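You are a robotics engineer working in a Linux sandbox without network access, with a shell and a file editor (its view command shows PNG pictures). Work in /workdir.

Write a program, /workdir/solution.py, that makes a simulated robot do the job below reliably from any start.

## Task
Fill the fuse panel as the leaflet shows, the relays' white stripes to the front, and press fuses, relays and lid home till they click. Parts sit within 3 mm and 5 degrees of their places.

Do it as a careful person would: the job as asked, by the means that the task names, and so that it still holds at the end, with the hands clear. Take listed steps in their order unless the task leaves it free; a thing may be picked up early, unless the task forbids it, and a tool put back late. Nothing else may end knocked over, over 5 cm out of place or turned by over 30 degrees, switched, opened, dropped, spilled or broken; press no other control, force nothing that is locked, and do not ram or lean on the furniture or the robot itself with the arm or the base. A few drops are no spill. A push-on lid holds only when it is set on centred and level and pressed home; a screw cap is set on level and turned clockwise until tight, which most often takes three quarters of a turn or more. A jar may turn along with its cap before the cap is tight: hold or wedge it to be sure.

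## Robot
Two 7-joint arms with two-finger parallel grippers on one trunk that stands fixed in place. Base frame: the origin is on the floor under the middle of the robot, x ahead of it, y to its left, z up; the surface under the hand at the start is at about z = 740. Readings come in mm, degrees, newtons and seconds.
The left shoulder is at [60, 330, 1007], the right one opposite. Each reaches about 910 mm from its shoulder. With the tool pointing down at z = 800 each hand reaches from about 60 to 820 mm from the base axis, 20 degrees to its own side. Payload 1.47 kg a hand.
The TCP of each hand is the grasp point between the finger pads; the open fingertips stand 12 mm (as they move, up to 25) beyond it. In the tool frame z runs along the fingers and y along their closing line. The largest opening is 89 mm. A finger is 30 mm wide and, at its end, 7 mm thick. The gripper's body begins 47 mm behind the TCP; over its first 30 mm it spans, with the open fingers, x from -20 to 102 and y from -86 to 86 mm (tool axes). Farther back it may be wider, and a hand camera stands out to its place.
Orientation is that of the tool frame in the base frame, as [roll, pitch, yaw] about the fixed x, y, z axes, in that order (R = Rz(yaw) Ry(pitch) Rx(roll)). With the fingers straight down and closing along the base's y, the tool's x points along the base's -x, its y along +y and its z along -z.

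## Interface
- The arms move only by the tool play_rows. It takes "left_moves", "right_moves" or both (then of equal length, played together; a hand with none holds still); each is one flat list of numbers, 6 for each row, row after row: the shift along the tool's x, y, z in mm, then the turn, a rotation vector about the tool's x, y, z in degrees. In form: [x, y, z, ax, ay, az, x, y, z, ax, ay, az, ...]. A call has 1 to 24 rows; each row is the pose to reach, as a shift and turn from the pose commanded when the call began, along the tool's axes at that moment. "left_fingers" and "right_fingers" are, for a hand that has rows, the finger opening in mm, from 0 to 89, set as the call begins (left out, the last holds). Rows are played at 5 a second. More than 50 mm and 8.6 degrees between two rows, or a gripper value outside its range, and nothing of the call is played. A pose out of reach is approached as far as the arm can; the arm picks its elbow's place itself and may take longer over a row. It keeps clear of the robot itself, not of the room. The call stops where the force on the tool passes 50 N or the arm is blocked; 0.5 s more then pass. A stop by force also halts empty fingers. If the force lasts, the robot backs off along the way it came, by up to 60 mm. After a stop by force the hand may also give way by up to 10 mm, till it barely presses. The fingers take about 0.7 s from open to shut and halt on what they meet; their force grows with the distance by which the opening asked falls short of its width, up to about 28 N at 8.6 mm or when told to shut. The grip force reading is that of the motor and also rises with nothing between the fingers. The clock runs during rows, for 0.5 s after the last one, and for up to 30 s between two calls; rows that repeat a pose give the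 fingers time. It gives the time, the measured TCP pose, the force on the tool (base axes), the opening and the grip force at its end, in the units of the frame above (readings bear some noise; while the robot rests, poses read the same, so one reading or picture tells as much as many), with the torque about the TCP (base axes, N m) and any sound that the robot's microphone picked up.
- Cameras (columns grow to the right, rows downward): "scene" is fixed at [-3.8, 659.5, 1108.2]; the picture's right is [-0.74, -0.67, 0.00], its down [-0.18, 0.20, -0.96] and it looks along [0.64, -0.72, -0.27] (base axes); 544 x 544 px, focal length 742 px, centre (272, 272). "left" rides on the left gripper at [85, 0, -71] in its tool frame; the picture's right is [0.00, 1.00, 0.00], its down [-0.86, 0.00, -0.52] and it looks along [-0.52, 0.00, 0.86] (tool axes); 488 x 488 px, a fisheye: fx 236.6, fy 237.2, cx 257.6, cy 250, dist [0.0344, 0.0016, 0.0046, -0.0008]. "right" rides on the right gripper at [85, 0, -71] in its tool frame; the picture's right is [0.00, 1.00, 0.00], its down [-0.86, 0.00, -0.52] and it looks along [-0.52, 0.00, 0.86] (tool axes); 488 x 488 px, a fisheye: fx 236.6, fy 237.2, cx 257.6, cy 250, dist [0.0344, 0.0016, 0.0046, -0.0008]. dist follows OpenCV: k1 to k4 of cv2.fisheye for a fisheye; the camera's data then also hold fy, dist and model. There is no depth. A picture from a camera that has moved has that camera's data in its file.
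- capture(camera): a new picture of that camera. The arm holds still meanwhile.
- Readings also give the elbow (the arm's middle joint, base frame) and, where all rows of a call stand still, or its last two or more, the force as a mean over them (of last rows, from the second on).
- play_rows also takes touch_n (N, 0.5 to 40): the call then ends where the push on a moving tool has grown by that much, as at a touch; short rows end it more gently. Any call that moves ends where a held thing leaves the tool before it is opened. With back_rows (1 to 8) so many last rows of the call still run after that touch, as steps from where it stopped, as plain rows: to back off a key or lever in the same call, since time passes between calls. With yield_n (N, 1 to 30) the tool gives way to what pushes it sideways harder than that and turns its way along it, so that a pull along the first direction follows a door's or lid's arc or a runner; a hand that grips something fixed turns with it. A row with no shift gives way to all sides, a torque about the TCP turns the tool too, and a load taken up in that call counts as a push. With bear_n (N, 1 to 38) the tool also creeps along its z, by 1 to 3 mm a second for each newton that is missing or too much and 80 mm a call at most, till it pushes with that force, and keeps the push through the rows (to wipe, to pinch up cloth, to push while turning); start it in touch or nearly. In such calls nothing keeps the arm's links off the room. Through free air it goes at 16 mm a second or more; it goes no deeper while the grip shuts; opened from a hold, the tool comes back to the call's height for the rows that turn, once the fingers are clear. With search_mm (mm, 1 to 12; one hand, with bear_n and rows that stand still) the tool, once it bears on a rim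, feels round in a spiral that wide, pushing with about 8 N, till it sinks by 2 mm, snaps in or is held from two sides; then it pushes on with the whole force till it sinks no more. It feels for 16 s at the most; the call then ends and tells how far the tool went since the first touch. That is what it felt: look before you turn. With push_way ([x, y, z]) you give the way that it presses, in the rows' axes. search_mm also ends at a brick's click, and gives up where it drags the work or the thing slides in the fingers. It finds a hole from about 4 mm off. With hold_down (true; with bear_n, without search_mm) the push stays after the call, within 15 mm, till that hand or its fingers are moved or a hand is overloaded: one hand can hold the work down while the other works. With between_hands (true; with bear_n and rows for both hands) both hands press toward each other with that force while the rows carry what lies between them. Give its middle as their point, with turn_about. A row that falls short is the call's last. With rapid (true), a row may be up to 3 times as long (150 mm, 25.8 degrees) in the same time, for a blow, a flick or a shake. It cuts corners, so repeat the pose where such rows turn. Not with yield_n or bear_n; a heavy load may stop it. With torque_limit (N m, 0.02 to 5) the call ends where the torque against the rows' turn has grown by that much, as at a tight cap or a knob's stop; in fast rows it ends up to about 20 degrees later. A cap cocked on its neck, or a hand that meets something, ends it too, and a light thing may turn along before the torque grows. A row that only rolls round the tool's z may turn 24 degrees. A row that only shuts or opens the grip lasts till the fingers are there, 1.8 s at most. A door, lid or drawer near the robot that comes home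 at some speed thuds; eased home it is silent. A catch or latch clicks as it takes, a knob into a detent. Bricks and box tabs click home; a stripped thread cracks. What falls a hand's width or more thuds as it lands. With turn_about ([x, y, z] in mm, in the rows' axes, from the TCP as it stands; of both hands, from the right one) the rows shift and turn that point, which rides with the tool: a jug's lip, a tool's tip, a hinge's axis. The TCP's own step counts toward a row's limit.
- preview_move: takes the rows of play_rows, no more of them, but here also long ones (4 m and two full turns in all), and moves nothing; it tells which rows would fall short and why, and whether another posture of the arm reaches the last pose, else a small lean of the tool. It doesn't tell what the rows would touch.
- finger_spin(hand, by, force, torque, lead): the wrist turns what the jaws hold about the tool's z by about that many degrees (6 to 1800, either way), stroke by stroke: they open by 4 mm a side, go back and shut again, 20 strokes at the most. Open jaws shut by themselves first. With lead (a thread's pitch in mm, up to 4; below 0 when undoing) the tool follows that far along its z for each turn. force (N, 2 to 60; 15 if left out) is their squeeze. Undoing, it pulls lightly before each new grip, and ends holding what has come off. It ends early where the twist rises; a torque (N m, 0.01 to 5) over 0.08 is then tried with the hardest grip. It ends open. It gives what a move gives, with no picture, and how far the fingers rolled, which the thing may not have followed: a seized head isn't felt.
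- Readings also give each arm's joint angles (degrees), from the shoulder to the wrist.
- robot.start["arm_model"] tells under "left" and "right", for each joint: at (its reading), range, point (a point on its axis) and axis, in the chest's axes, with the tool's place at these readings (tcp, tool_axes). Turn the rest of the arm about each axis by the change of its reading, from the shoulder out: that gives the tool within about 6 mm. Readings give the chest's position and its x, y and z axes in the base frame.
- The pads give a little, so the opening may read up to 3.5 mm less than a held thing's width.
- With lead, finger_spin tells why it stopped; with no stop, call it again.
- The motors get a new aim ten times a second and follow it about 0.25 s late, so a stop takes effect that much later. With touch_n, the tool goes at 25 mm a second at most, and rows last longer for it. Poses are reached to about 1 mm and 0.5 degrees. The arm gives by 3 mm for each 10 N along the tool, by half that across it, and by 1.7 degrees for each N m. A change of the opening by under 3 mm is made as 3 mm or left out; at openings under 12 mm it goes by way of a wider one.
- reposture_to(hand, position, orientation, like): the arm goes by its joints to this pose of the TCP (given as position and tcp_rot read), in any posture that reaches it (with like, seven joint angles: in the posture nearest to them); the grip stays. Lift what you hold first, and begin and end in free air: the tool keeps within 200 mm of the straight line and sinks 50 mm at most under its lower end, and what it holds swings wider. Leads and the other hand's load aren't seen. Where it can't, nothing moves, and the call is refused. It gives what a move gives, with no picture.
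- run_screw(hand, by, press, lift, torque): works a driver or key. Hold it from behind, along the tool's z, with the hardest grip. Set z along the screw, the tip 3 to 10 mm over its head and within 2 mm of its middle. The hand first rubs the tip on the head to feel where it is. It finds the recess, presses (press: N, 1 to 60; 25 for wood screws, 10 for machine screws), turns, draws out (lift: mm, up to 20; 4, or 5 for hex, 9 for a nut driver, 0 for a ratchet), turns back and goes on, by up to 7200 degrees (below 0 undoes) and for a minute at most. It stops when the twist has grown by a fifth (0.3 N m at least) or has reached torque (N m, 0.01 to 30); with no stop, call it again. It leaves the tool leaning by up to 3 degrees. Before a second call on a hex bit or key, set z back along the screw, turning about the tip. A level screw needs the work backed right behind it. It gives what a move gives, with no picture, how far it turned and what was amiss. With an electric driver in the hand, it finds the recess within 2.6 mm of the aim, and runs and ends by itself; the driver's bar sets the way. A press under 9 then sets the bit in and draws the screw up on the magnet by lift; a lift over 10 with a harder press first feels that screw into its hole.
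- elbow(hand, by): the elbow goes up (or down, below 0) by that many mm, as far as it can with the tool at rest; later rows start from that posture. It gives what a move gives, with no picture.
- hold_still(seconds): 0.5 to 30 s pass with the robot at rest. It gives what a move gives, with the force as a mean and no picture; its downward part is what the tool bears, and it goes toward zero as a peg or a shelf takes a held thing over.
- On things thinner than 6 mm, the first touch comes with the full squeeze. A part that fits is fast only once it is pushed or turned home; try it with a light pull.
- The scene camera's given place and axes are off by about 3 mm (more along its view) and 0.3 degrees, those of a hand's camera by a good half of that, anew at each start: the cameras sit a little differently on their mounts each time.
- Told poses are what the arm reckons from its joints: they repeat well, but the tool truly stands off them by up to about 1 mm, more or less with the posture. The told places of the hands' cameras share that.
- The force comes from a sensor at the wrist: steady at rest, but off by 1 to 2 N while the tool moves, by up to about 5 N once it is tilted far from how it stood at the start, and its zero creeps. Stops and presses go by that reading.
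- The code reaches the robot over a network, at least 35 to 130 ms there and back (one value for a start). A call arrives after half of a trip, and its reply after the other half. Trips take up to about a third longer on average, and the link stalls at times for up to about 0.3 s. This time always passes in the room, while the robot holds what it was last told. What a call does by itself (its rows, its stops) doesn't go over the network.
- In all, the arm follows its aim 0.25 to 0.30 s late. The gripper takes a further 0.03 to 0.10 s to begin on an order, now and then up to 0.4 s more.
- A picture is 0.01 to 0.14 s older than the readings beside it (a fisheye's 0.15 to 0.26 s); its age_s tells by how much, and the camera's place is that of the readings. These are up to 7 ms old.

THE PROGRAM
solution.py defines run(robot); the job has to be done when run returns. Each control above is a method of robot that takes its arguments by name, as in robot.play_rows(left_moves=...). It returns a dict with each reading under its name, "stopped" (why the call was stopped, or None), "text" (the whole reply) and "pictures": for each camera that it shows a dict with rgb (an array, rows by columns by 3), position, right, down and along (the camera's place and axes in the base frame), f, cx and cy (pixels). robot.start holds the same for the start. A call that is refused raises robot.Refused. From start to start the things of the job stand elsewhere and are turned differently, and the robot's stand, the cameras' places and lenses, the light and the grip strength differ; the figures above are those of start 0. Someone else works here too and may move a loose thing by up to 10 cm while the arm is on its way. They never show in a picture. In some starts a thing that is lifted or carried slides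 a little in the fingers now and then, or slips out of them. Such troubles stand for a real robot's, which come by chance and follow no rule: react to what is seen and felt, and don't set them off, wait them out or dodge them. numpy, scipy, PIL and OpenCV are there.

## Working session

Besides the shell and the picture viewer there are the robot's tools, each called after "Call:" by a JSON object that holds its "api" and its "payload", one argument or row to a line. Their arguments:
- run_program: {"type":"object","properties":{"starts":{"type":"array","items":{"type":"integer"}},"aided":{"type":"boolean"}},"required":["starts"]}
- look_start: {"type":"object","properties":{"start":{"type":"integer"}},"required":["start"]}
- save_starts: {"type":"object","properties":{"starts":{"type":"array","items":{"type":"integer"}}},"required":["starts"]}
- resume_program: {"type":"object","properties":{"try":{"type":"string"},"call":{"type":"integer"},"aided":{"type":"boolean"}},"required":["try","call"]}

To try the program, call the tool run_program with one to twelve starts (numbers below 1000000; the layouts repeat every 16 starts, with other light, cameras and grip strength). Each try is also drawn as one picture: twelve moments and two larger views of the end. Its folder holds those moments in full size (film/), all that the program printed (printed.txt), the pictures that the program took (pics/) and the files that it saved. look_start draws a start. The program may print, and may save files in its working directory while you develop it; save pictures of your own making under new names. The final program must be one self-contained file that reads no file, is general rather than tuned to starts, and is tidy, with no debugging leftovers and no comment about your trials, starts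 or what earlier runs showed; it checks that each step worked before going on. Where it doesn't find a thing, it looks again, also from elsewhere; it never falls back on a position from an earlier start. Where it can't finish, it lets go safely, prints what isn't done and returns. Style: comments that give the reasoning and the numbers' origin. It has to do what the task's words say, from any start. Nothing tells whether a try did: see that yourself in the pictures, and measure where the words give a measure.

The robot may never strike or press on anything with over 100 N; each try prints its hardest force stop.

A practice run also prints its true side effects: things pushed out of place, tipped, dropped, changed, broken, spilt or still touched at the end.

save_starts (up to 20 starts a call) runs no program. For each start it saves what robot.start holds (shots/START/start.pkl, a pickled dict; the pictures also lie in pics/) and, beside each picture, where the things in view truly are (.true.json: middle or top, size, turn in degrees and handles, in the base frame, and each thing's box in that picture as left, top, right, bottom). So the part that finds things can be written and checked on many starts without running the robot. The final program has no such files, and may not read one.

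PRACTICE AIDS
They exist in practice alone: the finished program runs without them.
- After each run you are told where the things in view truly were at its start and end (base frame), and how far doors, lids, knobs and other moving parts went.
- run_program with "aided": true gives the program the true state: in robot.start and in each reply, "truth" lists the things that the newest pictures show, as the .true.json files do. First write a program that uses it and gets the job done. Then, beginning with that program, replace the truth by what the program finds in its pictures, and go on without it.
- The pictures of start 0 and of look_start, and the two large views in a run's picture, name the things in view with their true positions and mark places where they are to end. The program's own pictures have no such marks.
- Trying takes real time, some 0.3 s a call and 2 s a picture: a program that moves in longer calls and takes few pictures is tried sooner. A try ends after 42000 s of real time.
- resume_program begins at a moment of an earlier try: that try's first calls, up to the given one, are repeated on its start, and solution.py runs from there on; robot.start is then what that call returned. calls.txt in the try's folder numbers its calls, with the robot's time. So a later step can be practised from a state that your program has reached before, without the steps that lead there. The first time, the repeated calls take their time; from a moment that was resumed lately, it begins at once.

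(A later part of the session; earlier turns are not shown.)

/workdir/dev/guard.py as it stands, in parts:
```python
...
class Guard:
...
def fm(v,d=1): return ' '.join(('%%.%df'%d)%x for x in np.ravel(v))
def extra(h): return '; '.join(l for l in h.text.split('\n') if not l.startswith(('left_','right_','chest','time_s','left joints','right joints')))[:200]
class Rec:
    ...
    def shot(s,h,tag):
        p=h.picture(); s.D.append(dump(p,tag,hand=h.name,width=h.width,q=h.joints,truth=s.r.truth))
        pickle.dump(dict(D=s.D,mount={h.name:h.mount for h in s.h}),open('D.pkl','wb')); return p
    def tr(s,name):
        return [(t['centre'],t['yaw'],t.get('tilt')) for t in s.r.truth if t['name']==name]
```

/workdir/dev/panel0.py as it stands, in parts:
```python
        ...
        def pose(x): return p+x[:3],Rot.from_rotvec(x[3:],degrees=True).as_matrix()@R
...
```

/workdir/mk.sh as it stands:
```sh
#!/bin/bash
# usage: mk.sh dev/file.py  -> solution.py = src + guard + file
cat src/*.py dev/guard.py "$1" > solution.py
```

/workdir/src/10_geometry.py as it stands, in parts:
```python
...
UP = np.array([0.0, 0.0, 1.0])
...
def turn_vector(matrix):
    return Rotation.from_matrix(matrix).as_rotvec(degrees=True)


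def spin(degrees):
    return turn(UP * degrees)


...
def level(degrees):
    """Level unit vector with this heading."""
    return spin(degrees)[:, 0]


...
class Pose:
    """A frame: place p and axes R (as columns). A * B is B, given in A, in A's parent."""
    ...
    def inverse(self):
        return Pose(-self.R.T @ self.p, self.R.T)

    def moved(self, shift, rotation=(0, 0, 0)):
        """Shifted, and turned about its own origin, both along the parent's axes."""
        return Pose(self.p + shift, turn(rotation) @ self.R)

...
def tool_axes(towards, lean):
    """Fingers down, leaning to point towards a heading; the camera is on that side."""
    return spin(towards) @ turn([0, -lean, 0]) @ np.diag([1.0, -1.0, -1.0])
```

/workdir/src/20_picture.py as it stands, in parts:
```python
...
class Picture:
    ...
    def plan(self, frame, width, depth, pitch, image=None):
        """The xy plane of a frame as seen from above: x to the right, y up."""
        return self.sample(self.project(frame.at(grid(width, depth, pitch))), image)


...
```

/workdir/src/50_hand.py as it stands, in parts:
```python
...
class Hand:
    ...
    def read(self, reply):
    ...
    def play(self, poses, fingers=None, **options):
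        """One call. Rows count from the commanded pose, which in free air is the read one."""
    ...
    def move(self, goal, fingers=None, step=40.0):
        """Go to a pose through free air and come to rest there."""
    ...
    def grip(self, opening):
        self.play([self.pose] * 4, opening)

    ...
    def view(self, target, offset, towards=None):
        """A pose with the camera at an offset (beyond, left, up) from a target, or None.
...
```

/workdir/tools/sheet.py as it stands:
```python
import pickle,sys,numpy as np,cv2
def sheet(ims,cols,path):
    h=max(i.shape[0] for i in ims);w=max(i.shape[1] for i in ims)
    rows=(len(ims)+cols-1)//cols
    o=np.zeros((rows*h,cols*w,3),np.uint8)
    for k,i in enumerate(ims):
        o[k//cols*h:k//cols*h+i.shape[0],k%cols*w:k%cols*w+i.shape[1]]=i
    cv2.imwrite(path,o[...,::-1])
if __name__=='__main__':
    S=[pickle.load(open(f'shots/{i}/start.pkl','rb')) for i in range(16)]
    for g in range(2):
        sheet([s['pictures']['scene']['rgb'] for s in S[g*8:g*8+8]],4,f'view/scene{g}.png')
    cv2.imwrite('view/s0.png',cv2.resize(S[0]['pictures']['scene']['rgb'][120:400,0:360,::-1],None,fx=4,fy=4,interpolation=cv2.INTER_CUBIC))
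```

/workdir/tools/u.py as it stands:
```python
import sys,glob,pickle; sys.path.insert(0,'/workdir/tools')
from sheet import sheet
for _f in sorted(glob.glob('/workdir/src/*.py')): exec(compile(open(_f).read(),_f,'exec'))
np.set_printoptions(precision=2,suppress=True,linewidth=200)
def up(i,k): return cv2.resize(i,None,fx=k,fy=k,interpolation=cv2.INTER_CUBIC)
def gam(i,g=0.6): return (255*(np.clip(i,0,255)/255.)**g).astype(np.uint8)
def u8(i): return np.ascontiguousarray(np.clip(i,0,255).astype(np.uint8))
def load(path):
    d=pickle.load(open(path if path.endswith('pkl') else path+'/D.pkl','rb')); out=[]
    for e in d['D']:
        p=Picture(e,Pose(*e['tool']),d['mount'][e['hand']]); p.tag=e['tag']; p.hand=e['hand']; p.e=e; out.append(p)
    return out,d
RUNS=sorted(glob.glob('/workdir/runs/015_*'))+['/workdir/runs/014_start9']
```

```bash
cd /workdir; cat > dev/e4.py <<'EOF'
def run(robot):
    robot=Guard(robot,300,400)
    R=Hand(robot,'right'); rec=Rec(robot,R); R.mount=np.array([0.12,-0.11,-0.98,0.06,-0.09,-0.03])
    P0=R.pose; F0=R.force.copy()
    z0=P0.p[2]-20.3
    g=Pose(P0.p+[-.4,1.5,-5],P0.R); R.move(g); R.move(g); rec.shot(R,'aim')
    c=np.zeros(3)
    for k in range(30):
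        F=R.force-F0; d=np.array([.25*F[0],.3*F[1],-2.5]); c+=d
        R.play([R.pose.moved(d)]); print(fm(c),'|',fm(R.pose.p[:2]-P0.p[:2]),'%.1f'%(R.pose.p[2]-z0),'F',fm(R.force-F0),fm(turn_vector(R.pose.R@P0.R.T)),extra(R))
        if R.force[2]-F0[2]>38 or 'heard' in R.text: break
    for k in range(3):
        R.play([R.pose.moved(-c*.28)]); print(fm(R.pose.p[:2]-P0.p[:2]),'%.1f'%(R.pose.p[2]-z0),'F',fm(R.force-F0),extra(R))
        if R.force[2]<5: break
    R.grip(40); print(fm(R.force),fm(R.pose.p)); R.play([R.pose.moved(UP*k) for k in (10,30,60,90,90)]); rec.shot(R,'end')
    # black relay lying (576,-398) : look
    R.move(Pose([520,-330,900],tool_axes(0,10)))
    R.move(R.view(np.array([576,-398,754.]),np.array([0,0,170.]))); rec.shot(R,'black')
EOF
./mk.sh dev/e4.py
```

```text
(no output)
```

Call:
{"api": "resume_program", "payload": {
  "try": "runs/017_start0",
  "call": 31
}}

```text
start 0: the program ran to its end; ended at 70 s after 25 calls; force stops 0; side effects: none; picture: runs/019_start0/film.png
truly, at the start (base frame, mm): grey relay middle [468.0, -312.0, 759.0], turned -98.0 degrees; black relay middle [576.0, -398.0, 754.0], turned 116.0 degrees; green relay middle [446.0, -157.0, 759.0], turned -120.0 degrees; green maxi fuse middle [696.0, 168.0, 764.0], turned -122.0 degrees; blue maxi fuse middle [728.0, 219.0, 764.0], turned -122.0 degrees; red blade fuse middle [567.0, 234.0, 757.0], turned -82.0 degrees; orange blade fuse middle [529.0, 182.0, 757.0], turned -82.0 degrees; yellow blade fuse middle [579.0, 143.0, 757.0], turned -82.0 degrees; blue blade fuse middle [517.0, 273.0, 757.0], turned -82.0 degrees; blue blade fuse middle [573.0, 188.0, 757.0], turned -82.0 degrees; white blade fuse middle [536.0, 137.0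, 757.0], turned -82.0 degrees; red blade fuse middle [523.0, 228.0, 757.0], turned -82.0 degrees; yellow blade fuse middle [560.0, 279.0, 757.0], turned -82.0 degrees; panel lid middle [714.0, -313.0, 772.0], turned -92.0 degrees; long fuse holder middle [548.0, 208.0, 747.0], turned -82.0 degrees; short fuse holder middle [712.0, 194.0, 750.0], turned -122.0 degrees
truly, at the end (base frame, mm): grey relay middle [670.0, 36.0, 785.0], turned -90.0 degrees; black relay middle [576.0, -398.0, 754.0], turned 116.0 degrees; green relay middle [446.0, -157.0, 759.0], turned -120.0 degrees; green maxi fuse middle [696.0, 168.0, 764.0], turned -122.0 degrees; blue maxi fuse middle [728.0, 219.0, 764.0], turned -122.0 degrees; red blade fuse middle [567.0, 234.0, 757.0], turned -82.0 degrees; orange blade fuse middle [529.0, 182.0, 757.0], turned -82.0 degrees; yellow blade fuse middle [579.0, 143.0, 757.0], turned -82.0 degrees; blue blade fuse middle [517.0, 273.0, 757.0], turned -82.0 degrees; blue blade fuse middle [573.0, 188.0, 757.0], turned -82.0 degrees; white blade fuse middle [536.0, 137.0, 757.0], turned -82.0 degrees; red blade fuse middle [523.0, 228.0, 757.0], turned -82.0 degrees; yellow blade fuse middle [560.0, 279.0, 757.0], turned -82.0 degrees; panel lid middle [714.0, -313.0, 772.0], turned -92.0 degrees; long fuse holder middle [548.0, 208.0, 747.0], turned -82.0 degrees; short fuse holder middle [712.0, 194.0, 750.0], turned -122.0 degrees
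0.0 0.0 -2.5 | 0.3 2.2 12.6 F 0.0 0.1 0.0 0.0 0.0 0.0 
0.0 0.1 -5.0 | 0.2 1.7 10.8 F 0.1 -0.1 0.4 0.0 0.0 0.0 
0.0 0.0 -7.5 | 0.2 1.7 10.8 F -2.1 -1.3 4.6 -0.1 0.0 -0.0 
-0.5 -0.4 -10.0 | -0.1 1.6 8.1 F -0.6 -0.6 4.2 -0.0 -0.1 -0.0 
-0.7 -0.5 -12.5 | -0.2 1.5 7.6 F -1.0 -0.8 6.6 0.1 -0.2 0.0 
-0.9 -0.8 -15.0 | -0.4 1.4 7.4 F -2.1 -1.5 8.9 0.1 -0.2 0.0 
-1.4 -1.2 -17.5 | -0.5 1.3 6.2 F -2.2 -1.6 11.0 0.2 -0.4 0.0 
-2.0 -1.7 -20.0 | -0.5 1.3 6.0 F -3.4 -2.5 13.3 0.2 -0.4 0.0 
-2.8 -2.5 -22.5 | -0.6 1.1 5.5 F -2.9 -1.6 15.8 0.6 -0.5 0.0 
-3.6 -2.9 -25.0 | -0.8 1.0 5.2 F -1.5 -1.9 17.2 0.7 -0.7 -0.1 
-3.9 -3.5 -27.5 | -0.9 1.0 5.0 F -2.3 -1.5 19.8 0.9 -0.8 0.1 
-4.5 -4.0 -30.0 | -0.9 1.0 4.5 F -3.4 -2.4 22.4 0.9 -0.9 0.1 
-5.3 -4.7 -32.5 | -1.1 0.9 4.2 F -3.5 -2.3 24.5 1.0 -1.0 -0.0 
-6.2 -5.4 -35.0 | -1.0 0.8 0.4 F 0.6 0.7 21.6 1.1 -1.1 0.1 heard: snap
-0.9 0.8 0.3 F 2.9 2.0 10.9 
-0.6 0.9 0.4 F 6.0 4.2 -0.6 
0.0 -0.1 0.5 667.5 34.8 806.2
```

```bash
cd /workdir; python3 -c "
exec(open('tools/u.py').read())
P,d=load('runs/019_start0')
p=P[2]; pl=p.plan(Pose([576,-398,768],spin(-90)),100,100,.2)
sheet([up(u8(p.rgb)[130:330,160:360],2.5) for p in P[:2]]+[u8(pl)],3,'view/a.png'); print([p.tag for p in P])
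"; tail -4 runs/019_start0/calls.txt
```

```text
['aim', 'end', 'black']
53 65.7 s capture
54 68.5 s play_rows
55 69.9 s play_rows
56 69.9 s capture
```

View /workdir/view/a.png

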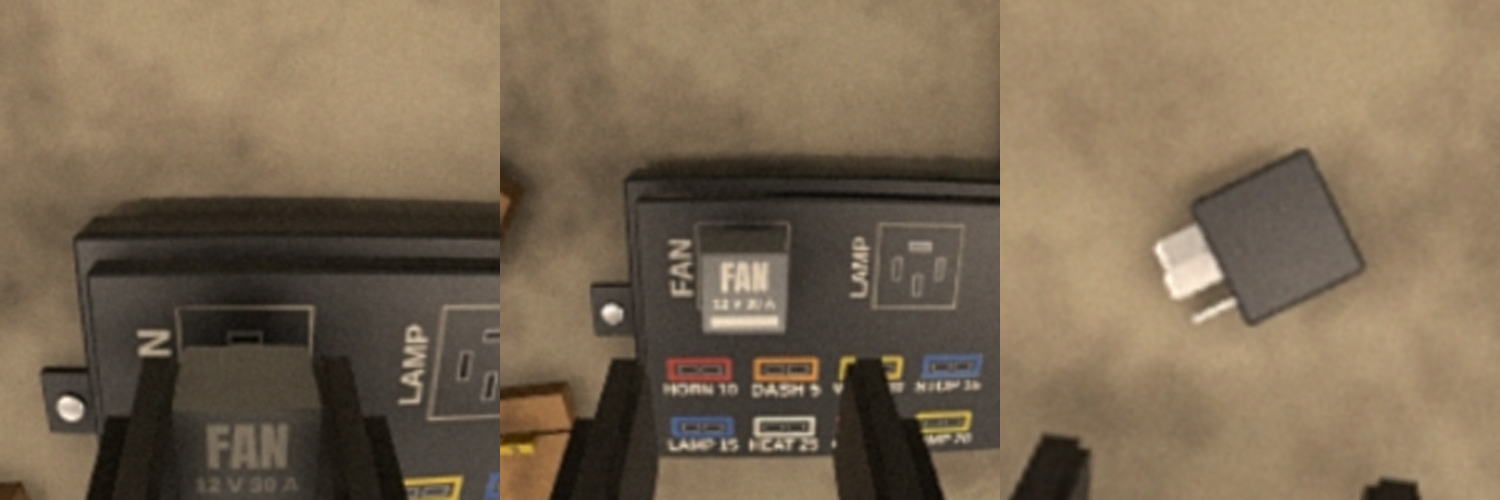

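```bash
cd /workdir; cat > dev/e5.py <<'EOF'
def run(robot):
    robot=Guard(robot,300,400)
    R=Hand(robot,'right'); rec=Rec(robot,R); R.mount=np.array([0.12,-0.11,-0.98,0.06,-0.09,-0.03])
    def say(t): print(t,fm(R.pose.p),'q',fm(R.joints,0),'w',R.width,'F',fm(R.force),extra(R))
    def scene(t):
        d=robot.capture(camera='scene')['pictures']['scene']; cv2.imwrite(t+'.png',d['rgb'][...,::-1])
    def at(c,h,lean): 
        A=tool_axes(h,lean); return Pose(np.array(c,float)-21*A[:,2],A)
    c=np.array([576,-398,754.])+5.5*level(-64)
    g=at(c,-64,0); R.move(g.moved(UP*70),46); say('pre'); R.move(g); R.grip(0); say('grip'); R.move(g.moved(UP*70)); 
    s=np.array([460,-400,754.]); g=at(s,-90,0); R.move(g.moved(UP*70)); R.move(g.moved(UP*.5)); say('down'); R.grip(46); R.move(g.moved(UP*60)); rec.shot(R,'laid'); print(rec.tr('black relay'))
    g=at(s,-90,-30); R.move(g.moved(UP*60)); say('pre');  R.move(g); say('at'); rec.shot(R,'at'); scene('s1'); R.grip(0); say('grip'); R.move(g.moved(UP*90))
    s[2]=740+38-13.5; g=at(s,-90,60); R.move(g.moved(UP*90)); say('turned'); rec.shot(R,'turned'); print(rec.tr('black relay'))
    R.move(g.moved(UP*4)); say('low'); scene('s2')
    for k in range(8):
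        R.play([R.pose.moved(-UP*1)]); say('')
        if R.force[2]>F+1.5 if k else 0: break
        if not k: F=R.force[2]
    R.grip(46); rec.shot(R,'open'); R.move(R.pose.moved(UP*70)); rec.shot(R,'up'); print(rec.tr('black relay'))
    R.move(R.view(s,np.array([0,0,170.]))); say('view'); rec.shot(R,'view')
EOF
./mk.sh dev/e5.py
```

```text
(no output)
```

Call:
{"api": "resume_program", "payload": {
  "try": "runs/019_start0",
  "call": 55,
  "aided": true
}}

```text
start 0: the program crashed; ended at 96 s after 21 calls; force stops 0; side effects: fb relay is still touched; picture: runs/020_start0/film.png
truly, at the start (base frame, mm): grey relay middle [468.0, -312.0, 759.0], turned -98.0 degrees; black relay middle [576.0, -398.0, 754.0], turned 116.0 degrees; green relay middle [446.0, -157.0, 759.0], turned -120.0 degrees; green maxi fuse middle [696.0, 168.0, 764.0], turned -122.0 degrees; blue maxi fuse middle [728.0, 219.0, 764.0], turned -122.0 degrees; red blade fuse middle [567.0, 234.0, 757.0], turned -82.0 degrees; orange blade fuse middle [529.0, 182.0, 757.0], turned -82.0 degrees; yellow blade fuse middle [579.0, 143.0, 757.0], turned -82.0 degrees; blue blade fuse middle [517.0, 273.0, 757.0], turned -82.0 degrees; blue blade fuse middle [573.0, 188.0, 757.0], turned -82.0 degrees; white blade fuse middle [536.0, 137.0, 757.0], turned -82.0 degrees; red blade fuse middle [523.0, 228.0, 757.0], turned -82.0 degrees; yellow blade fuse middle [560.0, 279.0, 757.0], turned -82.0 degrees; panel lid middle [714.0, -313.0, 772.0], turned -92.0 degrees; long fuse holder middle [548.0, 208.0, 747.0], turned -82.0 degrees; short fuse holder middle [712.0, 194.0, 750.0], turned -122.0 degrees
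truly, at the end (base frame, mm): grey relay middle [670.0, 36.0, 785.0], turned -90.0 degrees; black relay middle [463.0, -400.0, 759.0], turned 90.0 degrees; green relay middle [446.0, -157.0, 759.0], turned -120.0 degrees; green maxi fuse middle [696.0, 168.0, 764.0], turned -122.0 degrees; blue maxi fuse middle [728.0, 219.0, 764.0], turned -122.0 degrees; red blade fuse middle [567.0, 234.0, 757.0], turned -82.0 degrees; orange blade fuse middle [529.0, 182.0, 757.0], turned -82.0 degrees; yellow blade fuse middle [579.0, 143.0, 757.0], turned -82.0 degrees; blue blade fuse middle [517.0, 273.0, 757.0], turned -82.0 degrees; blue blade fuse middle [573.0, 188.0, 757.0], turned -82.0 degrees; white blade fuse middle [536.0, 137.0, 757.0], turned -82.0 degrees; red blade fuse middle [523.0, 228.0, 757.0], turned -82.0 degrees; yellow blade fuse middle [560.0, 279.0, 757.0], turned -82.0 degrees; panel lid middle [714.0, -313.0, 772.0], turned -92.0 degrees; long fuse holder middle [548.0, 208.0, 747.0], turned -82.0 degrees; short fuse holder middle [712.0, 194.0, 750.0], turned -122.0 degrees
pre 578.7 -402.9 845.5 q -13 19 5 114 -2 47 58 w 46.1 F -0.2 0.1 0.0 
grip 578.5 -402.6 775.3 q -12 26 4 116 -3 38 58 w 29.6 F -0.8 -0.1 2.6 
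down 460.7 -400.3 776.0 q -11 9 1 142 0 28 80 w 28.7 F -0.1 0.0 0.1 
[([463.0, -372.0, 754.0], 83.0, 90)]
pre 460.2 -410.6 832.8 q -20 10 -4 130 33 58 44 w 45.5 F 0.3 0.0 0.1 
at 459.4 -410.4 770.9 q -20 18 -3 131 38 51 37 w 45.5 F 0.2 -0.1 0.3 
grip 459.5 -410.3 771.2 q -20 18 -3 131 38 51 37 w 28.7 F 0.5 0.1 0.4 
turned 460.7 -382.1 865.1 q 4 14 17 131 -60 79 148 w 28.7 F -0.2 -0.2 -0.2 
[([463.0, -400.0, 828.0], 90.0, 8)]
Traceback (most recent call last):
  File "solution.py", line 417, in run
    R.move(g.moved(UP*4)); say('low'); scene('s2')
    ~~~~~~^^^^^^^^^^^^^^^
  File "solution.py", line 330, in move
    raise Trouble(f"the {self.name} hand does not get to {goal.p.round()}")
<run_path>.Trouble: the right hand does not get to [ 460. -382.  779.]
```

```bash
cd /workdir; python3 -c "
exec(open('tools/u.py').read())
P,d=load('runs/020_start0')
s=cv2.imread('runs/020_start0/s1.png')[...,::-1]
sheet([up(u8(p.rgb)[130:330,160:360],2.5) for p in P]+[s],2,'view/a.png'); print([p.tag for p in P])
"; tail -22 runs/020_start0/calls.txt | tr '\n' ';'; ls runs/020_start0/film
```

```text
['laid', 'at', 'turned']
55 69.9 s play_rows;56 72.4 s play_rows;57 73.6 s play_rows;58 75.2 s play_rows;59 76.3 s play_rows;60 77.9 s play_rows;61 79.1 s play_rows;62 80.7 s play_rows;63 81.8 s play_rows;64 81.9 s capture;65 83.5 s play_rows;66 84.6 s play_rows;67 84.7 s capture;68 84.8 s capture;69 86.5 s play_rows;70 87.9 s play_rows;71 91.3 s play_rows;72 91.3 s capture;73 92.7 s play_rows;74 93.7 s play_rows;75 94.7 s play_rows;76 95.7 s play_rows;00_47s.png
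01_52s.png
02_58s.png
03_58s.png
04_64s.png
05_70s.png
06_75s.png
07_81s.png
08_85s.png
09_85s.png
10_91s.png
11_96s.png
```

View /workdir/view/a.png

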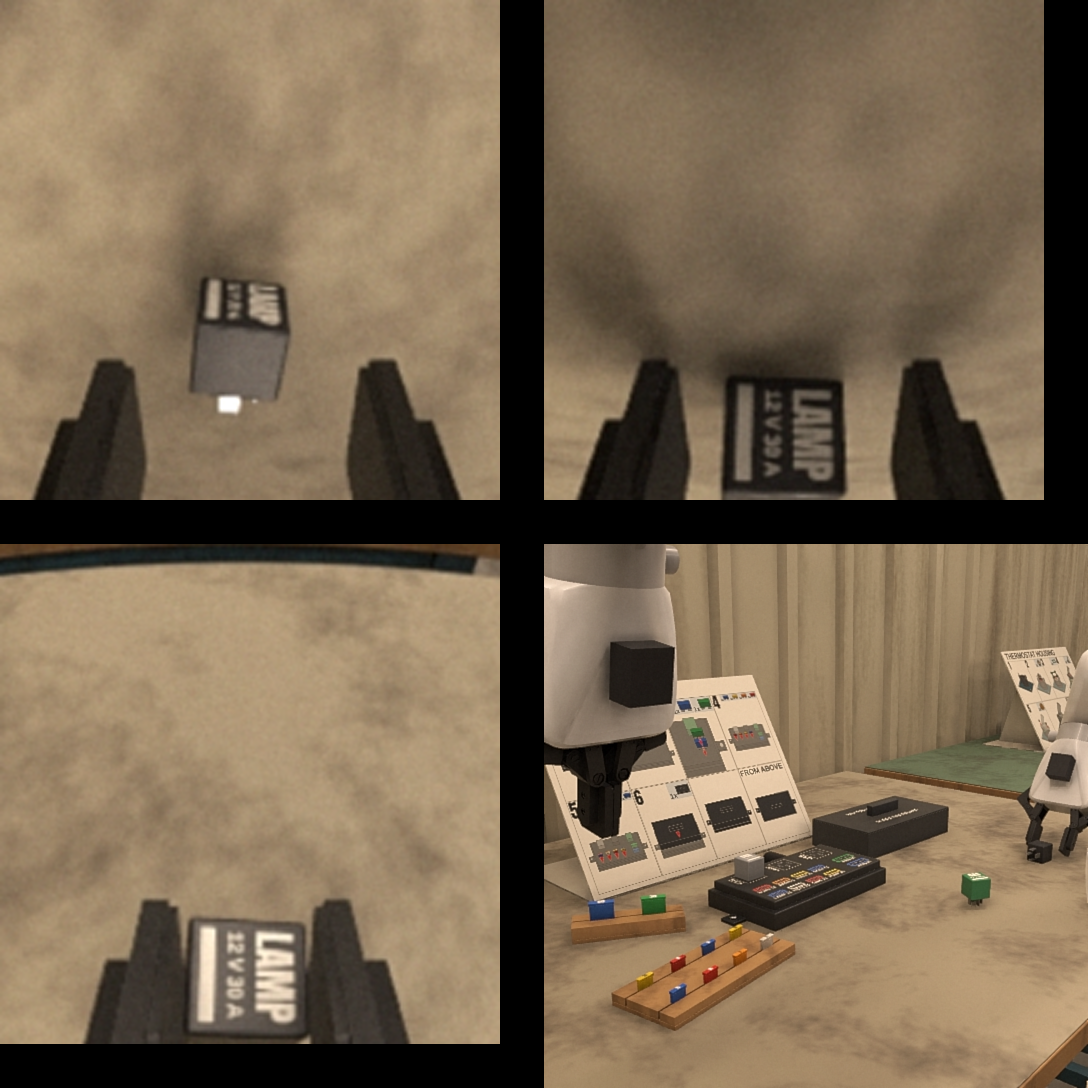

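```bash
cd /workdir; cat > dev/e5.py <<'EOF'
def run(robot):
    robot=Guard(robot,300,400)
    R=Hand(robot,'right'); rec=Rec(robot,R); R.mount=np.array([0.12,-0.11,-0.98,0.06,-0.09,-0.03])
    def say(t): rec.shot(R,t); print(t,fm(R.pose.p),'q',fm(R.joints,0),'w',R.width,'F',fm(R.force),extra(R),rec.tr('black relay'))
    def scene(t):
        d=robot.capture(camera='scene')['pictures']['scene']; cv2.imwrite(t+'.png',d['rgb'][...,::-1])
    def at(c,h,lean): 
        A=tool_axes(h,lean); return Pose(np.array(c,float)-21*A[:,2],A)
    c=np.array([576,-398,754.])+5.5*level(-64)
    say('start')
    g=at(c,-64,0); R.move(g.moved(UP*70),46); say('pre'); R.move(g); say('at'); R.grip(0); say('grip'); R.move(g.moved(UP*70)); say('up')
    s=np.array([460,-400,754.]); g=at(s,-90,0); R.move(g.moved(UP*70)); say('over'); R.move(g.moved(UP*.5)); say('down'); R.grip(46); say('open')
EOF
./mk.sh dev/e5.py
```

```text
(no output)
```

Call:
{"api": "resume_program", "payload": {
  "try": "runs/019_start0",
  "call": 55,
  "aided": true
}}

```text
start 0: the program ran to its end; ended at 81 s after 15 calls; force stops 0; side effects: none; picture: runs/021_start0/film.png
truly, at the start (base frame, mm): grey relay middle [468.0, -312.0, 759.0], turned -98.0 degrees; black relay middle [576.0, -398.0, 754.0], turned 116.0 degrees; green relay middle [446.0, -157.0, 759.0], turned -120.0 degrees; green maxi fuse middle [696.0, 168.0, 764.0], turned -122.0 degrees; blue maxi fuse middle [728.0, 219.0, 764.0], turned -122.0 degrees; red blade fuse middle [567.0, 234.0, 757.0], turned -82.0 degrees; orange blade fuse middle [529.0, 182.0, 757.0], turned -82.0 degrees; yellow blade fuse middle [579.0, 143.0, 757.0], turned -82.0 degrees; blue blade fuse middle [517.0, 273.0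, 757.0], turned -82.0 degrees; blue blade fuse middle [573.0, 188.0, 757.0], turned -82.0 degrees; white blade fuse middle [536.0, 137.0, 757.0], turned -82.0 degrees; red blade fuse middle [523.0, 228.0, 757.0], turned -82.0 degrees; yellow blade fuse middle [560.0, 279.0, 757.0], turned -82.0 degrees; panel lid middle [714.0, -313.0, 772.0], turned -92.0 degrees; long fuse holder middle [548.0, 208.0, 747.0], turned -82.0 degrees; short fuse holder middle [712.0, 194.0, 750.0], turned -122.0 degrees
truly, at the end (base frame, mm): grey relay middle [670.0, 36.0, 785.0], turned -90.0 degrees; black relay middle [464.0, -373.0, 754.0], turned 75.0 degrees; green relay middle [446.0, -157.0, 759.0], turned -120.0 degrees; green maxi fuse middle [696.0, 168.0, 764.0], turned -122.0 degrees; blue maxi fuse middle [728.0, 219.0, 764.0], turned -122.0 degrees; red blade fuse middle [567.0, 234.0, 757.0], turned -82.0 degrees; orange blade fuse middle [529.0, 182.0, 757.0], turned -82.0 degrees; yellow blade fuse middle [579.0, 143.0, 757.0], turned -82.0 degrees; blue blade fuse middle [517.0, 273.0, 757.0], turned -82.0 degrees; blue blade fuse middle [573.0, 188.0, 757.0], turned -82.0 degrees; white blade fuse middle [536.0, 137.0, 757.0], turned -82.0 degrees; red blade fuse middle [523.0, 228.0, 757.0], turned -82.0 degrees; yellow blade fuse middle [560.0, 279.0, 757.0], turned -82.0 degrees; panel lid middle [714.0, -313.0, 772.0], turned -92.0 degrees; long fuse holder middle [548.0, 208.0, 747.0], turned -82.0 degrees; short fuse holder middle [712.0, 194.0, 750.0], turned -122.0 degrees
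start 523.5 -391.5 826.1 q -18 5 9 147 -5 6 4 w 40.0 F -0.3 0.2 0.3  [([576.0, -398.0, 754.0], 116.0, 90)]
pre 579.0 -403.2 845.9 q -13 19 5 114 -2 47 58 w 46.1 F -0.2 -0.2 0.1  [([576.0, -398.0, 754.0], 116.0, 90)]
at 578.4 -403.1 774.2 q -12 27 4 116 -3 38 58 w 46.1 F 0.4 0.2 0.4  [([578.0, -380.0, 754.0], -123.0, 90)]
grip 578.5 -402.9 774.4 q -12 27 4 116 -3 38 58 w 29.6 F -0.6 -0.1 0.5  [([570.0, -377.0, 754.0], 136.0, 89)]
up 578.5 -403.0 845.3 q -12 18 4 114 -2 47 58 w 29.6 F 0.0 0.0 -0.1  [([570.0, -377.0, 825.0], 153.0, 89)]
over 459.5 -400.4 844.6 q -11 -1 1 140 0 41 80 w 29.6 F 0.3 -0.1 -0.3  [([463.0, -373.0, 824.0], 123.0, 90)]
down 460.2 -400.0 775.1 q -11 9 1 143 -0 28 81 w 29.6 F 0.1 -0.1 0.0  [([464.0, -373.0, 755.0], 139.0, 90)]
open 460.2 -399.9 775.7 q -11 9 1 143 -0 28 81 w 46.4 F -0.2 -0.1 0.2  [([464.0, -373.0, 754.0], 75.0, 90)]
```

```bash
cd /workdir; tail -2 runs/021_start0/calls.txt; cat > dev/e6.py <<'EOF'
def run(robot):
    robot=Guard(robot,300,400)
    R=Hand(robot,'right'); rec=Rec(robot,R); R.mount=np.array([0.12,-0.11,-0.98,0.06,-0.09,-0.03])
    def say(t): rec.shot(R,t); print(t,fm(R.pose.p),'q',fm(R.joints,0),'w',R.width,'F',fm(R.force),extra(R),rec.tr('black relay'))
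    def scene(t):
        d=robot.capture(camera='scene')['pictures']['scene']; cv2.imwrite(t+'.png',d['rgb'][...,::-1])
    def at(c,h,lean): 
        A=tool_axes(h,lean); return Pose(np.array(c,float)-21*A[:,2],A)
    R.move(R.pose.moved(UP*60))
    s=np.array([463.5,-378.5,754.])
    g=at(s,-90,-30); R.move(g.moved(UP*60));  R.move(g); say('at'); scene('s1'); R.grip(0); say('grip'); R.move(g.moved(UP*90))
    s[2]=740+38-13.5; s[1]=-420; g=at(s,-90,60); R.move(g.moved(UP*90)); say('turned')
    R.move(g.moved(UP*5)); say('low'); scene('s2'); F=R.force[2]
    for k in range(10):
        R.play([R.pose.moved(-UP*1)]); print(fm(R.pose.p),fm(R.force))
        if R.force[2]>F+1.5: break
    say('set');R.grip(46); say('open'); R.move(R.pose.moved(UP*70)); say('up')
    R.move(R.view(s,np.array([0,0,170.]))); say('view')
EOF
./mk.sh dev/e6.py
```

```text
69 81.3 s play_rows
70 81.3 s capture
```

Call:
{"api": "resume_program", "payload": {
  "try": "runs/021_start0",
  "call": 69,
  "aided": true
}}

```text
start 0: the program crashed; ended at 100 s after 23 calls; force stops 0; side effects: none; picture: runs/022_start0/film.png
truly, at the start (base frame, mm): grey relay middle [468.0, -312.0, 759.0], turned -98.0 degrees; black relay middle [576.0, -398.0, 754.0], turned 116.0 degrees; green relay middle [446.0, -157.0, 759.0], turned -120.0 degrees; green maxi fuse middle [696.0, 168.0, 764.0], turned -122.0 degrees; blue maxi fuse middle [728.0, 219.0, 764.0], turned -122.0 degrees; red blade fuse middle [567.0, 234.0, 757.0], turned -82.0 degrees; orange blade fuse middle [529.0, 182.0, 757.0], turned -82.0 degrees; yellow blade fuse middle [579.0, 143.0, 757.0], turned -82.0 degrees; blue blade fuse middle [517.0, 273.0, 757.0], turned -82.0 degrees; blue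 blade fuse middle [573.0, 188.0, 757.0], turned -82.0 degrees; white blade fuse middle [536.0, 137.0, 757.0], turned -82.0 degrees; red blade fuse middle [523.0, 228.0, 757.0], turned -82.0 degrees; yellow blade fuse middle [560.0, 279.0, 757.0], turned -82.0 degrees; panel lid middle [714.0, -313.0, 772.0], turned -92.0 degrees; long fuse holder middle [548.0, 208.0, 747.0], turned -82.0 degrees; short fuse holder middle [712.0, 194.0, 750.0], turned -122.0 degrees
truly, at the end (base frame, mm): grey relay middle [670.0, 36.0, 785.0], turned -90.0 degrees; black relay middle [462.0, -420.0, 759.0], turned 89.0 degrees; green relay middle [446.0, -157.0, 759.0], turned -120.0 degrees; green maxi fuse middle [696.0, 168.0, 764.0], turned -122.0 degrees; blue maxi fuse middle [728.0, 219.0, 764.0], turned -122.0 degrees; red blade fuse middle [567.0, 234.0, 757.0], turned -82.0 degrees; orange blade fuse middle [529.0, 182.0, 757.0], turned -82.0 degrees; yellow blade fuse middle [579.0, 143.0, 757.0], turned -82.0 degrees; blue blade fuse middle [517.0, 273.0, 757.0], turned -82.0 degrees; blue blade fuse middle [573.0, 188.0, 757.0], turned -82.0 degrees; white blade fuse middle [536.0, 137.0, 757.0], turned -82.0 degrees; red blade fuse middle [523.0, 228.0, 757.0], turned -82.0 degrees; yellow blade fuse middle [560.0, 279.0, 757.0], turned -82.0 degrees; panel lid middle [714.0, -313.0, 772.0], turned -92.0 degrees; long fuse holder middle [548.0, 208.0, 747.0], turned -82.0 degrees; short fuse holder middle [712.0, 194.0, 750.0], turned -122.0 degrees
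at 463.7 -388.0 771.6 q -18 18 -2 132 39 49 39 w 46.4 F 0.0 0.1 0.0  [([464.0, -373.0, 754.0], 75.0, 90)]
grip 463.7 -387.9 771.9 q -18 18 -2 132 39 49 39 w 28.4 F 0.2 -0.2 0.6  [([464.0, -370.0, 755.0], -76.0, 92)]
turned 463.7 -401.6 865.2 q 2 14 15 132 -62 77 147 w 28.4 F -0.2 -0.2 0.0  [([464.0, -420.0, 849.0], 89.0, 2)]
low 462.8 -402.3 779.5 q 1 28 16 129 -68 75 158 w 28.4 F -0.3 -0.5 -0.3  [([463.0, -420.0, 763.0], 89.0, 2)]
462.6 -402.5 778.6 -0.4 -0.4 0.0
462.7 -402.4 778.7 -0.5 -0.3 -0.1
462.7 -402.2 777.0 -0.1 -0.3 -0.1
462.6 -402.3 775.6 -0.3 -0.4 -0.1
462.7 -402.2 775.2 -0.7 -0.4 1.7
set 462.7 -402.2 775.2 q 1 29 16 129 -68 75 158 w 28.1 F -0.7 -0.4 1.7  [([463.0, -420.0, 759.0], 89.0, 2)]
open 462.7 -402.2 775.3 q 1 29 16 129 -68 75 158 w 46.1 F -0.2 -0.4 0.3  [([462.0, -420.0, 759.0], 89.0, 0)]
up 462.9 -402.5 844.9 q 1 17 17 132 -63 77 150 w 46.1 F -0.2 -0.5 0.1  [([462.0, -420.0, 759.0], 89.0, 0)]
Traceback (most recent call last):
  File "solution.py", line 421, in run
    R.move(R.view(s,np.array([0,0,170.]))); say('view')
    ~~~~~~^^^^^^^^^^^^^^^^^^^^^^^^^^^^^^^^
  File "solution.py", line 323, in move
    poses = self.path(goal, step)
  File "solution.py", line 303, in path
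    new_tilt, new_camera, _ = self.split(goal)
                              ~~~~~~~~~~^^^^^^
  File "solution.py", line 285, in split
    fingers = pose.R[:, 2]
              ^^^^^^
AttributeError: 'NoneType' object has no attribute 'R'
```

```bash
cd /workdir
python3 -c "
exec(open('tools/u.py').read())
ims=[]
for r in ('runs/015_start0','runs/015_start7'):
  P,d=load(r)
  p=[p for p in P if 'lid' in p.tag][0]; t=[t for t in d['T'] if 'lid' in t['name']][0]; print(t)
  ims+=[up(u8(p.rgb)[20:360,:],1.6),gam(p.plan(Pose([*t['centre'][:2],788],spin(t['yaw'])),260,160,1/3))]
sheet(ims,2,'view/a.png')
"
```

```text
{'name': 'panel lid', 'centre': [714.0, -313.0, 772.0], 'size': [217.0, 119.0, 64.0], 'yaw': -92.0, 'tilt': 0, 'foot_top_z': [740.0, 804.0]}
{'name': 'panel lid', 'centre': [652.0, -334.0, 772.0], 'size': [217.0, 119.0, 64.0], 'yaw': -98.0, 'tilt': 0, 'foot_top_z': [740.0, 804.0]}
```

View /workdir/view/a.png

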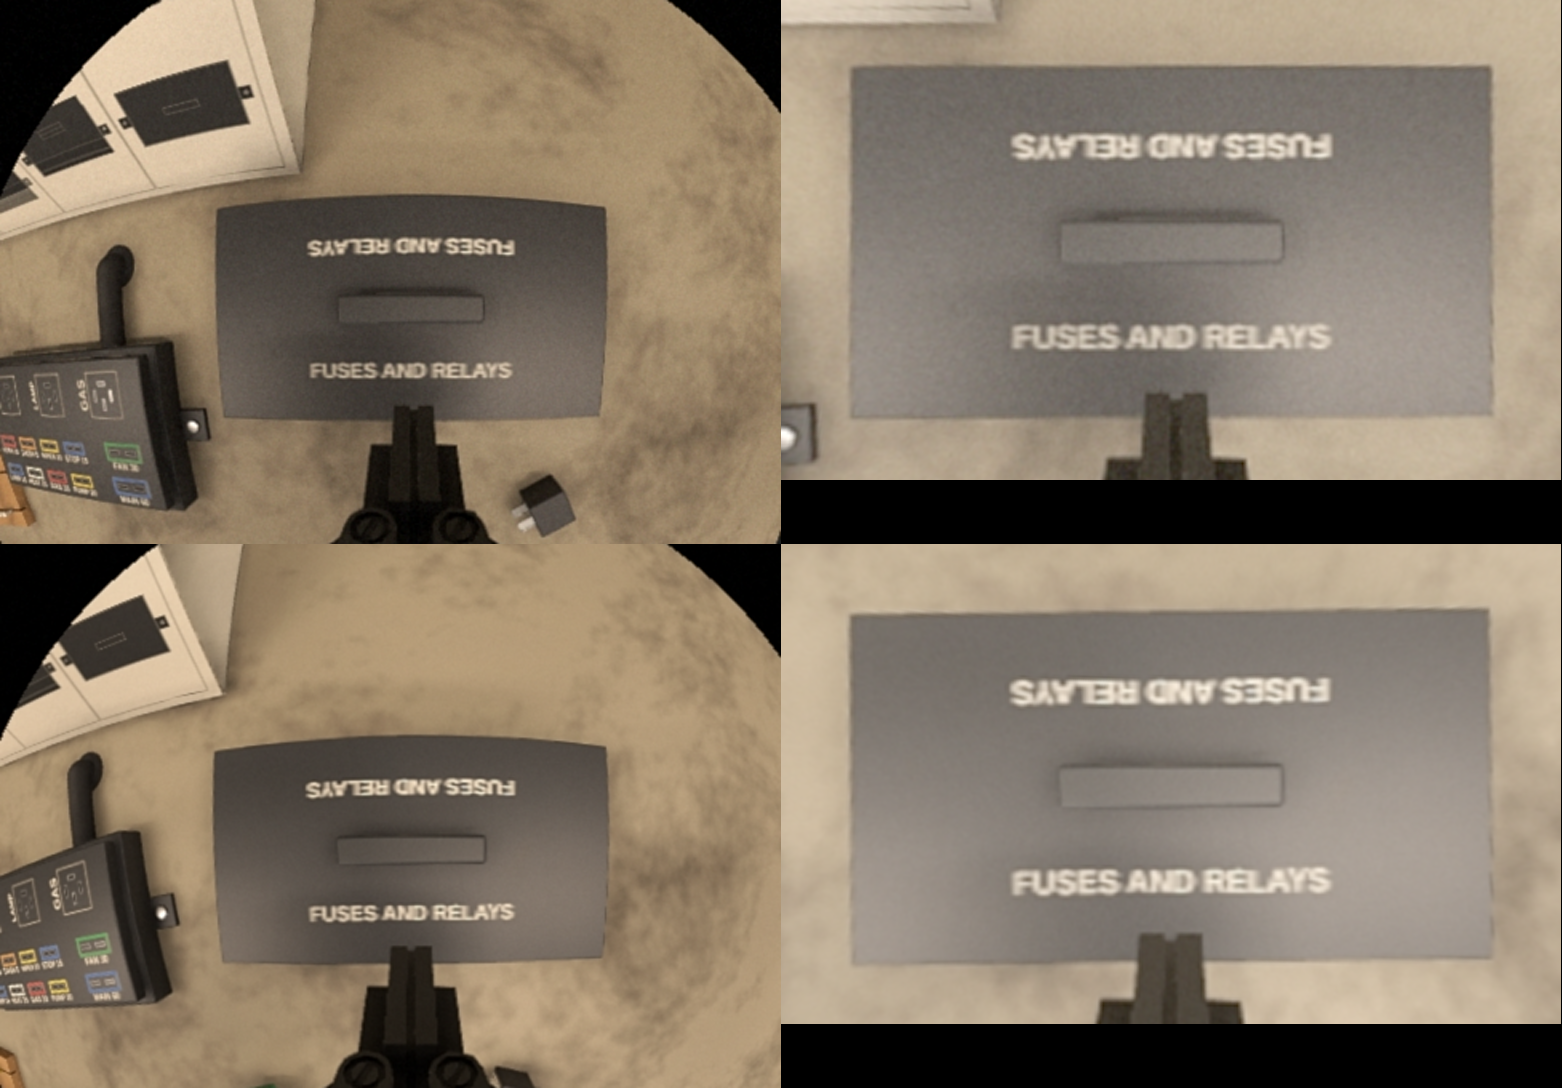

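```bash
cd /workdir; tail -3 runs/022_start0/calls.txt; cat > dev/e7.py <<'EOF'
def run(robot):
    robot=Guard(robot,300,400)
    R=Hand(robot,'right'); rec=Rec(robot,R); R.mount=np.array([0.12,-0.11,-0.98,0.06,-0.09,-0.03])
    def say(t): rec.shot(R,t); print(t,fm(R.pose.p),'q',fm(R.joints,0),'w',R.width,'F',fm(R.force),extra(R),rec.tr('panel lid'))
    R.move(Pose([520,-330,900],tool_axes(0,10)),85)
    panel=Pose([639.32,-31.28,776],spin(-90.16))
    part=Pose([713.7,-313.3,785],spin(-92)); A=tool_axes(90,10)
    G=Pose(np.array([0,0,4+15*np.sin(np.radians(10))])-18.8*A[:,2],A)
    R.move((part*G).moved(UP*60)); say('pre'); R.move(part*G); say('at'); R.grip(0); say('grip'); G=part.inverse()*R.pose
    R.move(R.pose.moved(UP*90)); say('up')
    home=panel*Pose([0,0,45])
    R.move((home*G).moved(UP*50)); say('over'); R.move((home*G).moved(UP*6));  R.move((home*G).moved(UP*6)); say('low')
    F0=R.force.copy(); c=np.zeros(3); P0=home*G
    for k in range(30):
        F=R.force-F0; d=np.array([.25*F[0],.3*F[1],-2.5]); c+=d
        R.play([R.pose.moved(d)]); print(fm(c),'|',fm(R.pose.p-P0.p),'F',fm(R.force-F0),fm(turn_vector(R.pose.R@P0.R.T)),extra(R))
        if R.force[2]-F0[2]>38 or 'heard' in R.text: break
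    say('end')
EOF
./mk.sh dev/e7.py
```

```text
90 99.0 s capture
91 100.2 s play_rows
92 100.2 s capture
```

Call:
{"api": "resume_program", "payload": {
  "try": "runs/022_start0",
  "call": 91,
  "aided": true
}}

```text
start 0: the program ran to its end; ended at 127 s after 31 calls; force stops 0; side effects: fb lid is still touched; picture: runs/023_start0/film.png
truly, at the start (base frame, mm): grey relay middle [468.0, -312.0, 759.0], turned -98.0 degrees; black relay middle [576.0, -398.0, 754.0], turned 116.0 degrees; green relay middle [446.0, -157.0, 759.0], turned -120.0 degrees; green maxi fuse middle [696.0, 168.0, 764.0], turned -122.0 degrees; blue maxi fuse middle [728.0, 219.0, 764.0], turned -122.0 degrees; red blade fuse middle [567.0, 234.0, 757.0], turned -82.0 degrees; orange blade fuse middle [529.0, 182.0, 757.0], turned -82.0 degrees; yellow blade fuse middle [579.0, 143.0, 757.0], turned -82.0 degrees; blue blade fuse middle [517.0, 273.0, 757.0], turned -82.0 degrees; blue blade fuse middle [573.0, 188.0, 757.0], turned -82.0 degrees; white blade fuse middle [536.0, 137.0, 757.0], turned -82.0 degrees; red blade fuse middle [523.0, 228.0, 757.0], turned -82.0 degrees; yellow blade fuse middle [560.0, 279.0, 757.0], turned -82.0 degrees; panel lid middle [714.0, -313.0, 772.0], turned -92.0 degrees; long fuse holder middle [548.0, 208.0, 747.0], turned -82.0 degrees; short fuse holder middle [712.0, 194.0, 750.0], turned -122.0 degrees
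truly, at the end (base frame, mm): grey relay middle [670.0, 36.0, 785.0], turned -90.0 degrees; black relay middle [462.0, -420.0, 759.0], turned 89.0 degrees; green relay middle [446.0, -157.0, 759.0], turned -120.0 degrees; green maxi fuse middle [696.0, 168.0, 764.0], turned -122.0 degrees; blue maxi fuse middle [728.0, 219.0, 764.0], turned -122.0 degrees; red blade fuse middle [567.0, 234.0, 757.0], turned -82.0 degrees; orange blade fuse middle [529.0, 182.0, 757.0], turned -82.0 degrees; yellow blade fuse middle [579.0, 143.0, 757.0], turned -82.0 degrees; blue blade fuse middle [517.0, 273.0, 757.0], turned -82.0 degrees; blue blade fuse middle [573.0, 188.0, 757.0], turned -82.0 degrees; white blade fuse middle [536.0, 137.0, 757.0], turned -82.0 degrees; red blade fuse middle [523.0, 228.0, 757.0], turned -82.0 degrees; yellow blade fuse middle [560.0, 279.0, 757.0], turned -82.0 degrees; panel lid middle [640.0, -30.0, 796.0], turned -90.0 degrees; short fuse holder middle [712.0, 194.0, 750.0], turned -122.0 degrees; leaflet middle [908.0, -37.0, 873.0], turned -92.0 degrees
pre 710.0 -312.9 869.0 q -7 34 11 90 -9 47 9 w 85.3 F -0.3 -0.5 -0.2  [([714.0, -313.0, 772.0], -92.0, 0)]
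at 710.6 -313.8 811.0 q -6 39 10 92 -10 40 10 w 85.3 F 0.0 -0.5 0.3  [([714.0, -313.0, 772.0], -92.0, 0)]
grip 710.5 -313.5 810.9 q -6 39 10 92 -10 40 10 w 69.9 F 0.1 -0.5 1.2  [([714.0, -313.0, 772.0], -92.0, 0)]
up 710.4 -313.2 901.1 q -7 32 11 88 -8 51 8 w 69.9 F 0.1 -0.1 -0.6  [([714.0, -313.0, 862.0], -92.0, 0)]
over 636.3 -31.0 895.3 q 19 33 13 87 -15 53 38 w 69.9 F 0.1 -0.1 -0.9  [([640.0, -31.0, 856.0], -90.0, 0)]
low 636.8 -31.7 852.7 q 19 36 12 89 -16 48 39 w 69.9 F 0.1 -0.1 -0.9  [([640.0, -31.0, 814.0], -90.0, 0)]
0.0 0.0 -2.5 | 0.7 -0.3 3.4 F 0.1 0.1 0.2 0.0 0.1 -0.0 
0.0 0.0 -5.0 | 0.8 -0.5 0.7 F 0.0 -0.1 0.3 0.0 -0.0 -0.0 
0.0 0.0 -7.5 | 1.1 -0.0 -1.2 F 0.0 0.4 0.5 0.1 -0.0 -0.0 
0.0 0.1 -10.0 | 0.6 0.4 -4.8 F 0.0 1.1 0.2 0.1 0.1 0.1 
0.0 0.5 -12.5 | 0.9 0.6 -6.9 F 0.1 0.7 0.3 0.1 -0.0 -0.0 
0.1 0.7 -15.0 | 0.6 0.7 -9.9 F -0.2 0.8 0.1 0.1 0.1 -0.0 
0.0 0.9 -17.5 | 1.2 0.9 -10.8 F -0.5 0.4 2.9 0.0 -0.0 -0.0 
-0.1 1.0 -20.0 | 1.2 1.1 -10.8 F -1.5 -0.4 6.0 0.0 -0.0 -0.0 
-0.5 0.9 -22.5 | 1.2 1.1 -10.8 F -1.8 -0.4 9.4 0.0 -0.0 -0.0 
-0.9 0.8 -25.0 | 1.3 1.3 -10.9 F -3.1 -1.2 12.4 0.0 -0.0 -0.0 
-1.7 0.4 -27.5 | 1.2 1.4 -11.0 F -2.8 -2.0 15.3 -0.0 -0.3 -0.0 
-2.4 -0.2 -30.0 | 0.8 1.4 -10.8 F -2.9 -2.0 17.4 -0.0 -0.6 -0.0 
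-3.2 -0.8 -32.5 | 0.7 1.4 -10.9 F -2.4 -1.6 19.4 -0.0 -0.8 -0.0 
-3.8 -1.3 -35.0 | 0.7 1.4 -11.0 F -2.5 -1.5 22.7 0.1 -1.1 -0.0 
-4.4 -1.7 -37.5 | 0.6 1.4 -11.1 F -2.0 -0.9 24.6 0.1 -1.3 -0.0 
-4.9 -2.0 -40.0 | 0.2 1.1 -11.9 F -3.8 -2.4 28.8 0.2 -1.6 -0.0 heard: snap
end 636.3 -30.5 835.0 q 18 37 13 92 -19 43 41 w 69.9 F -3.7 -2.5 27.9 heard: snap [([640.0, -30.0, 796.0], -90.0, 0)]
```

```bash
cd /workdir; cat > dev/e8.py <<'EOF'
def run(robot):
    robot=Guard(robot,300,400)
    R=Hand(robot,'right'); L=Hand(robot,'left'); rec=Rec(robot,L); L.mount=np.array([-0.66,1.07,3.07,0.01,-0.21,0])
    def say(t,n): rec.shot(L,t); print(t,fm(L.pose.p),'q',fm(L.joints,0),'w',L.width,'F',fm(L.force),extra(L),rec.tr(n))
    R.move(Pose([450,-380,950],tool_axes(0,10)))
    panel=Pose([639.04,-30.94,776],spin(-90.06))
    for n,c,lean,v in (('green maxi fuse',[696,168.3],10,-11.5),('blue maxi fuse',[728,219.2],42,-38.5)):
        part=Pose([*c,760],spin(-122)); A=tool_axes(90,lean)
        s=np.sin(np.radians(lean)); co=np.cos(np.radians(lean))
        tip=np.array([0,15*co-(12 if lean<20 else 7),4+15*s])
        G=Pose(tip-24.7*A[:,2],A)
        L.move((part*G).moved(UP*90),42);L.move((part*G).moved(UP*35)); say('pre',n); L.move(part*G); say('at',n); L.grip(0); G=part.inverse()*L.pose; G.p[0]=0
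        L.move(L.pose.moved(UP*25),step=10); L.move(L.pose.moved(UP*50)); say('up',n)
        L.move(Pose([520,40,880],L.pose.R)); say('bare',n)
        home=panel*Pose([75,v,0]); P0=home*G
        L.move(P0.moved(UP*70)); L.move(P0.moved(UP*18)); L.move(P0.moved(UP*18)); say('low',n)
        F0=L.force.copy(); c=np.zeros(3)
        for k in range(30):
            F=L.force-F0; d=np.array([.25*F[0],.3*F[1],-2.5]); c+=d
            L.play([L.pose.moved(d)]); print(fm(L.pose.p-P0.p),'F',fm(L.force-F0),extra(L))
            if L.force[2]-F0[2]>38 or 'heard' in L.text: break
            if L.force[2]-F0[2]>9 and L.pose.p[2]-P0.p[2]>11: break
        say('end',n)
        if 'heard' not in L.text: return
        for k in range(6):
            F=L.force-F0
            if F[2]<3: break
            L.play([L.pose.moved([.25*F[0]+.2*F[2]*.6,.3*F[1]-.1*F[2]*.6,F[2]*.6])]); print('un',fm(L.force-F0))
        L.grip(42); L.move(L.pose.moved(UP*70))
EOF
./mk.sh dev/e8.py
```

```text
(no output)
```

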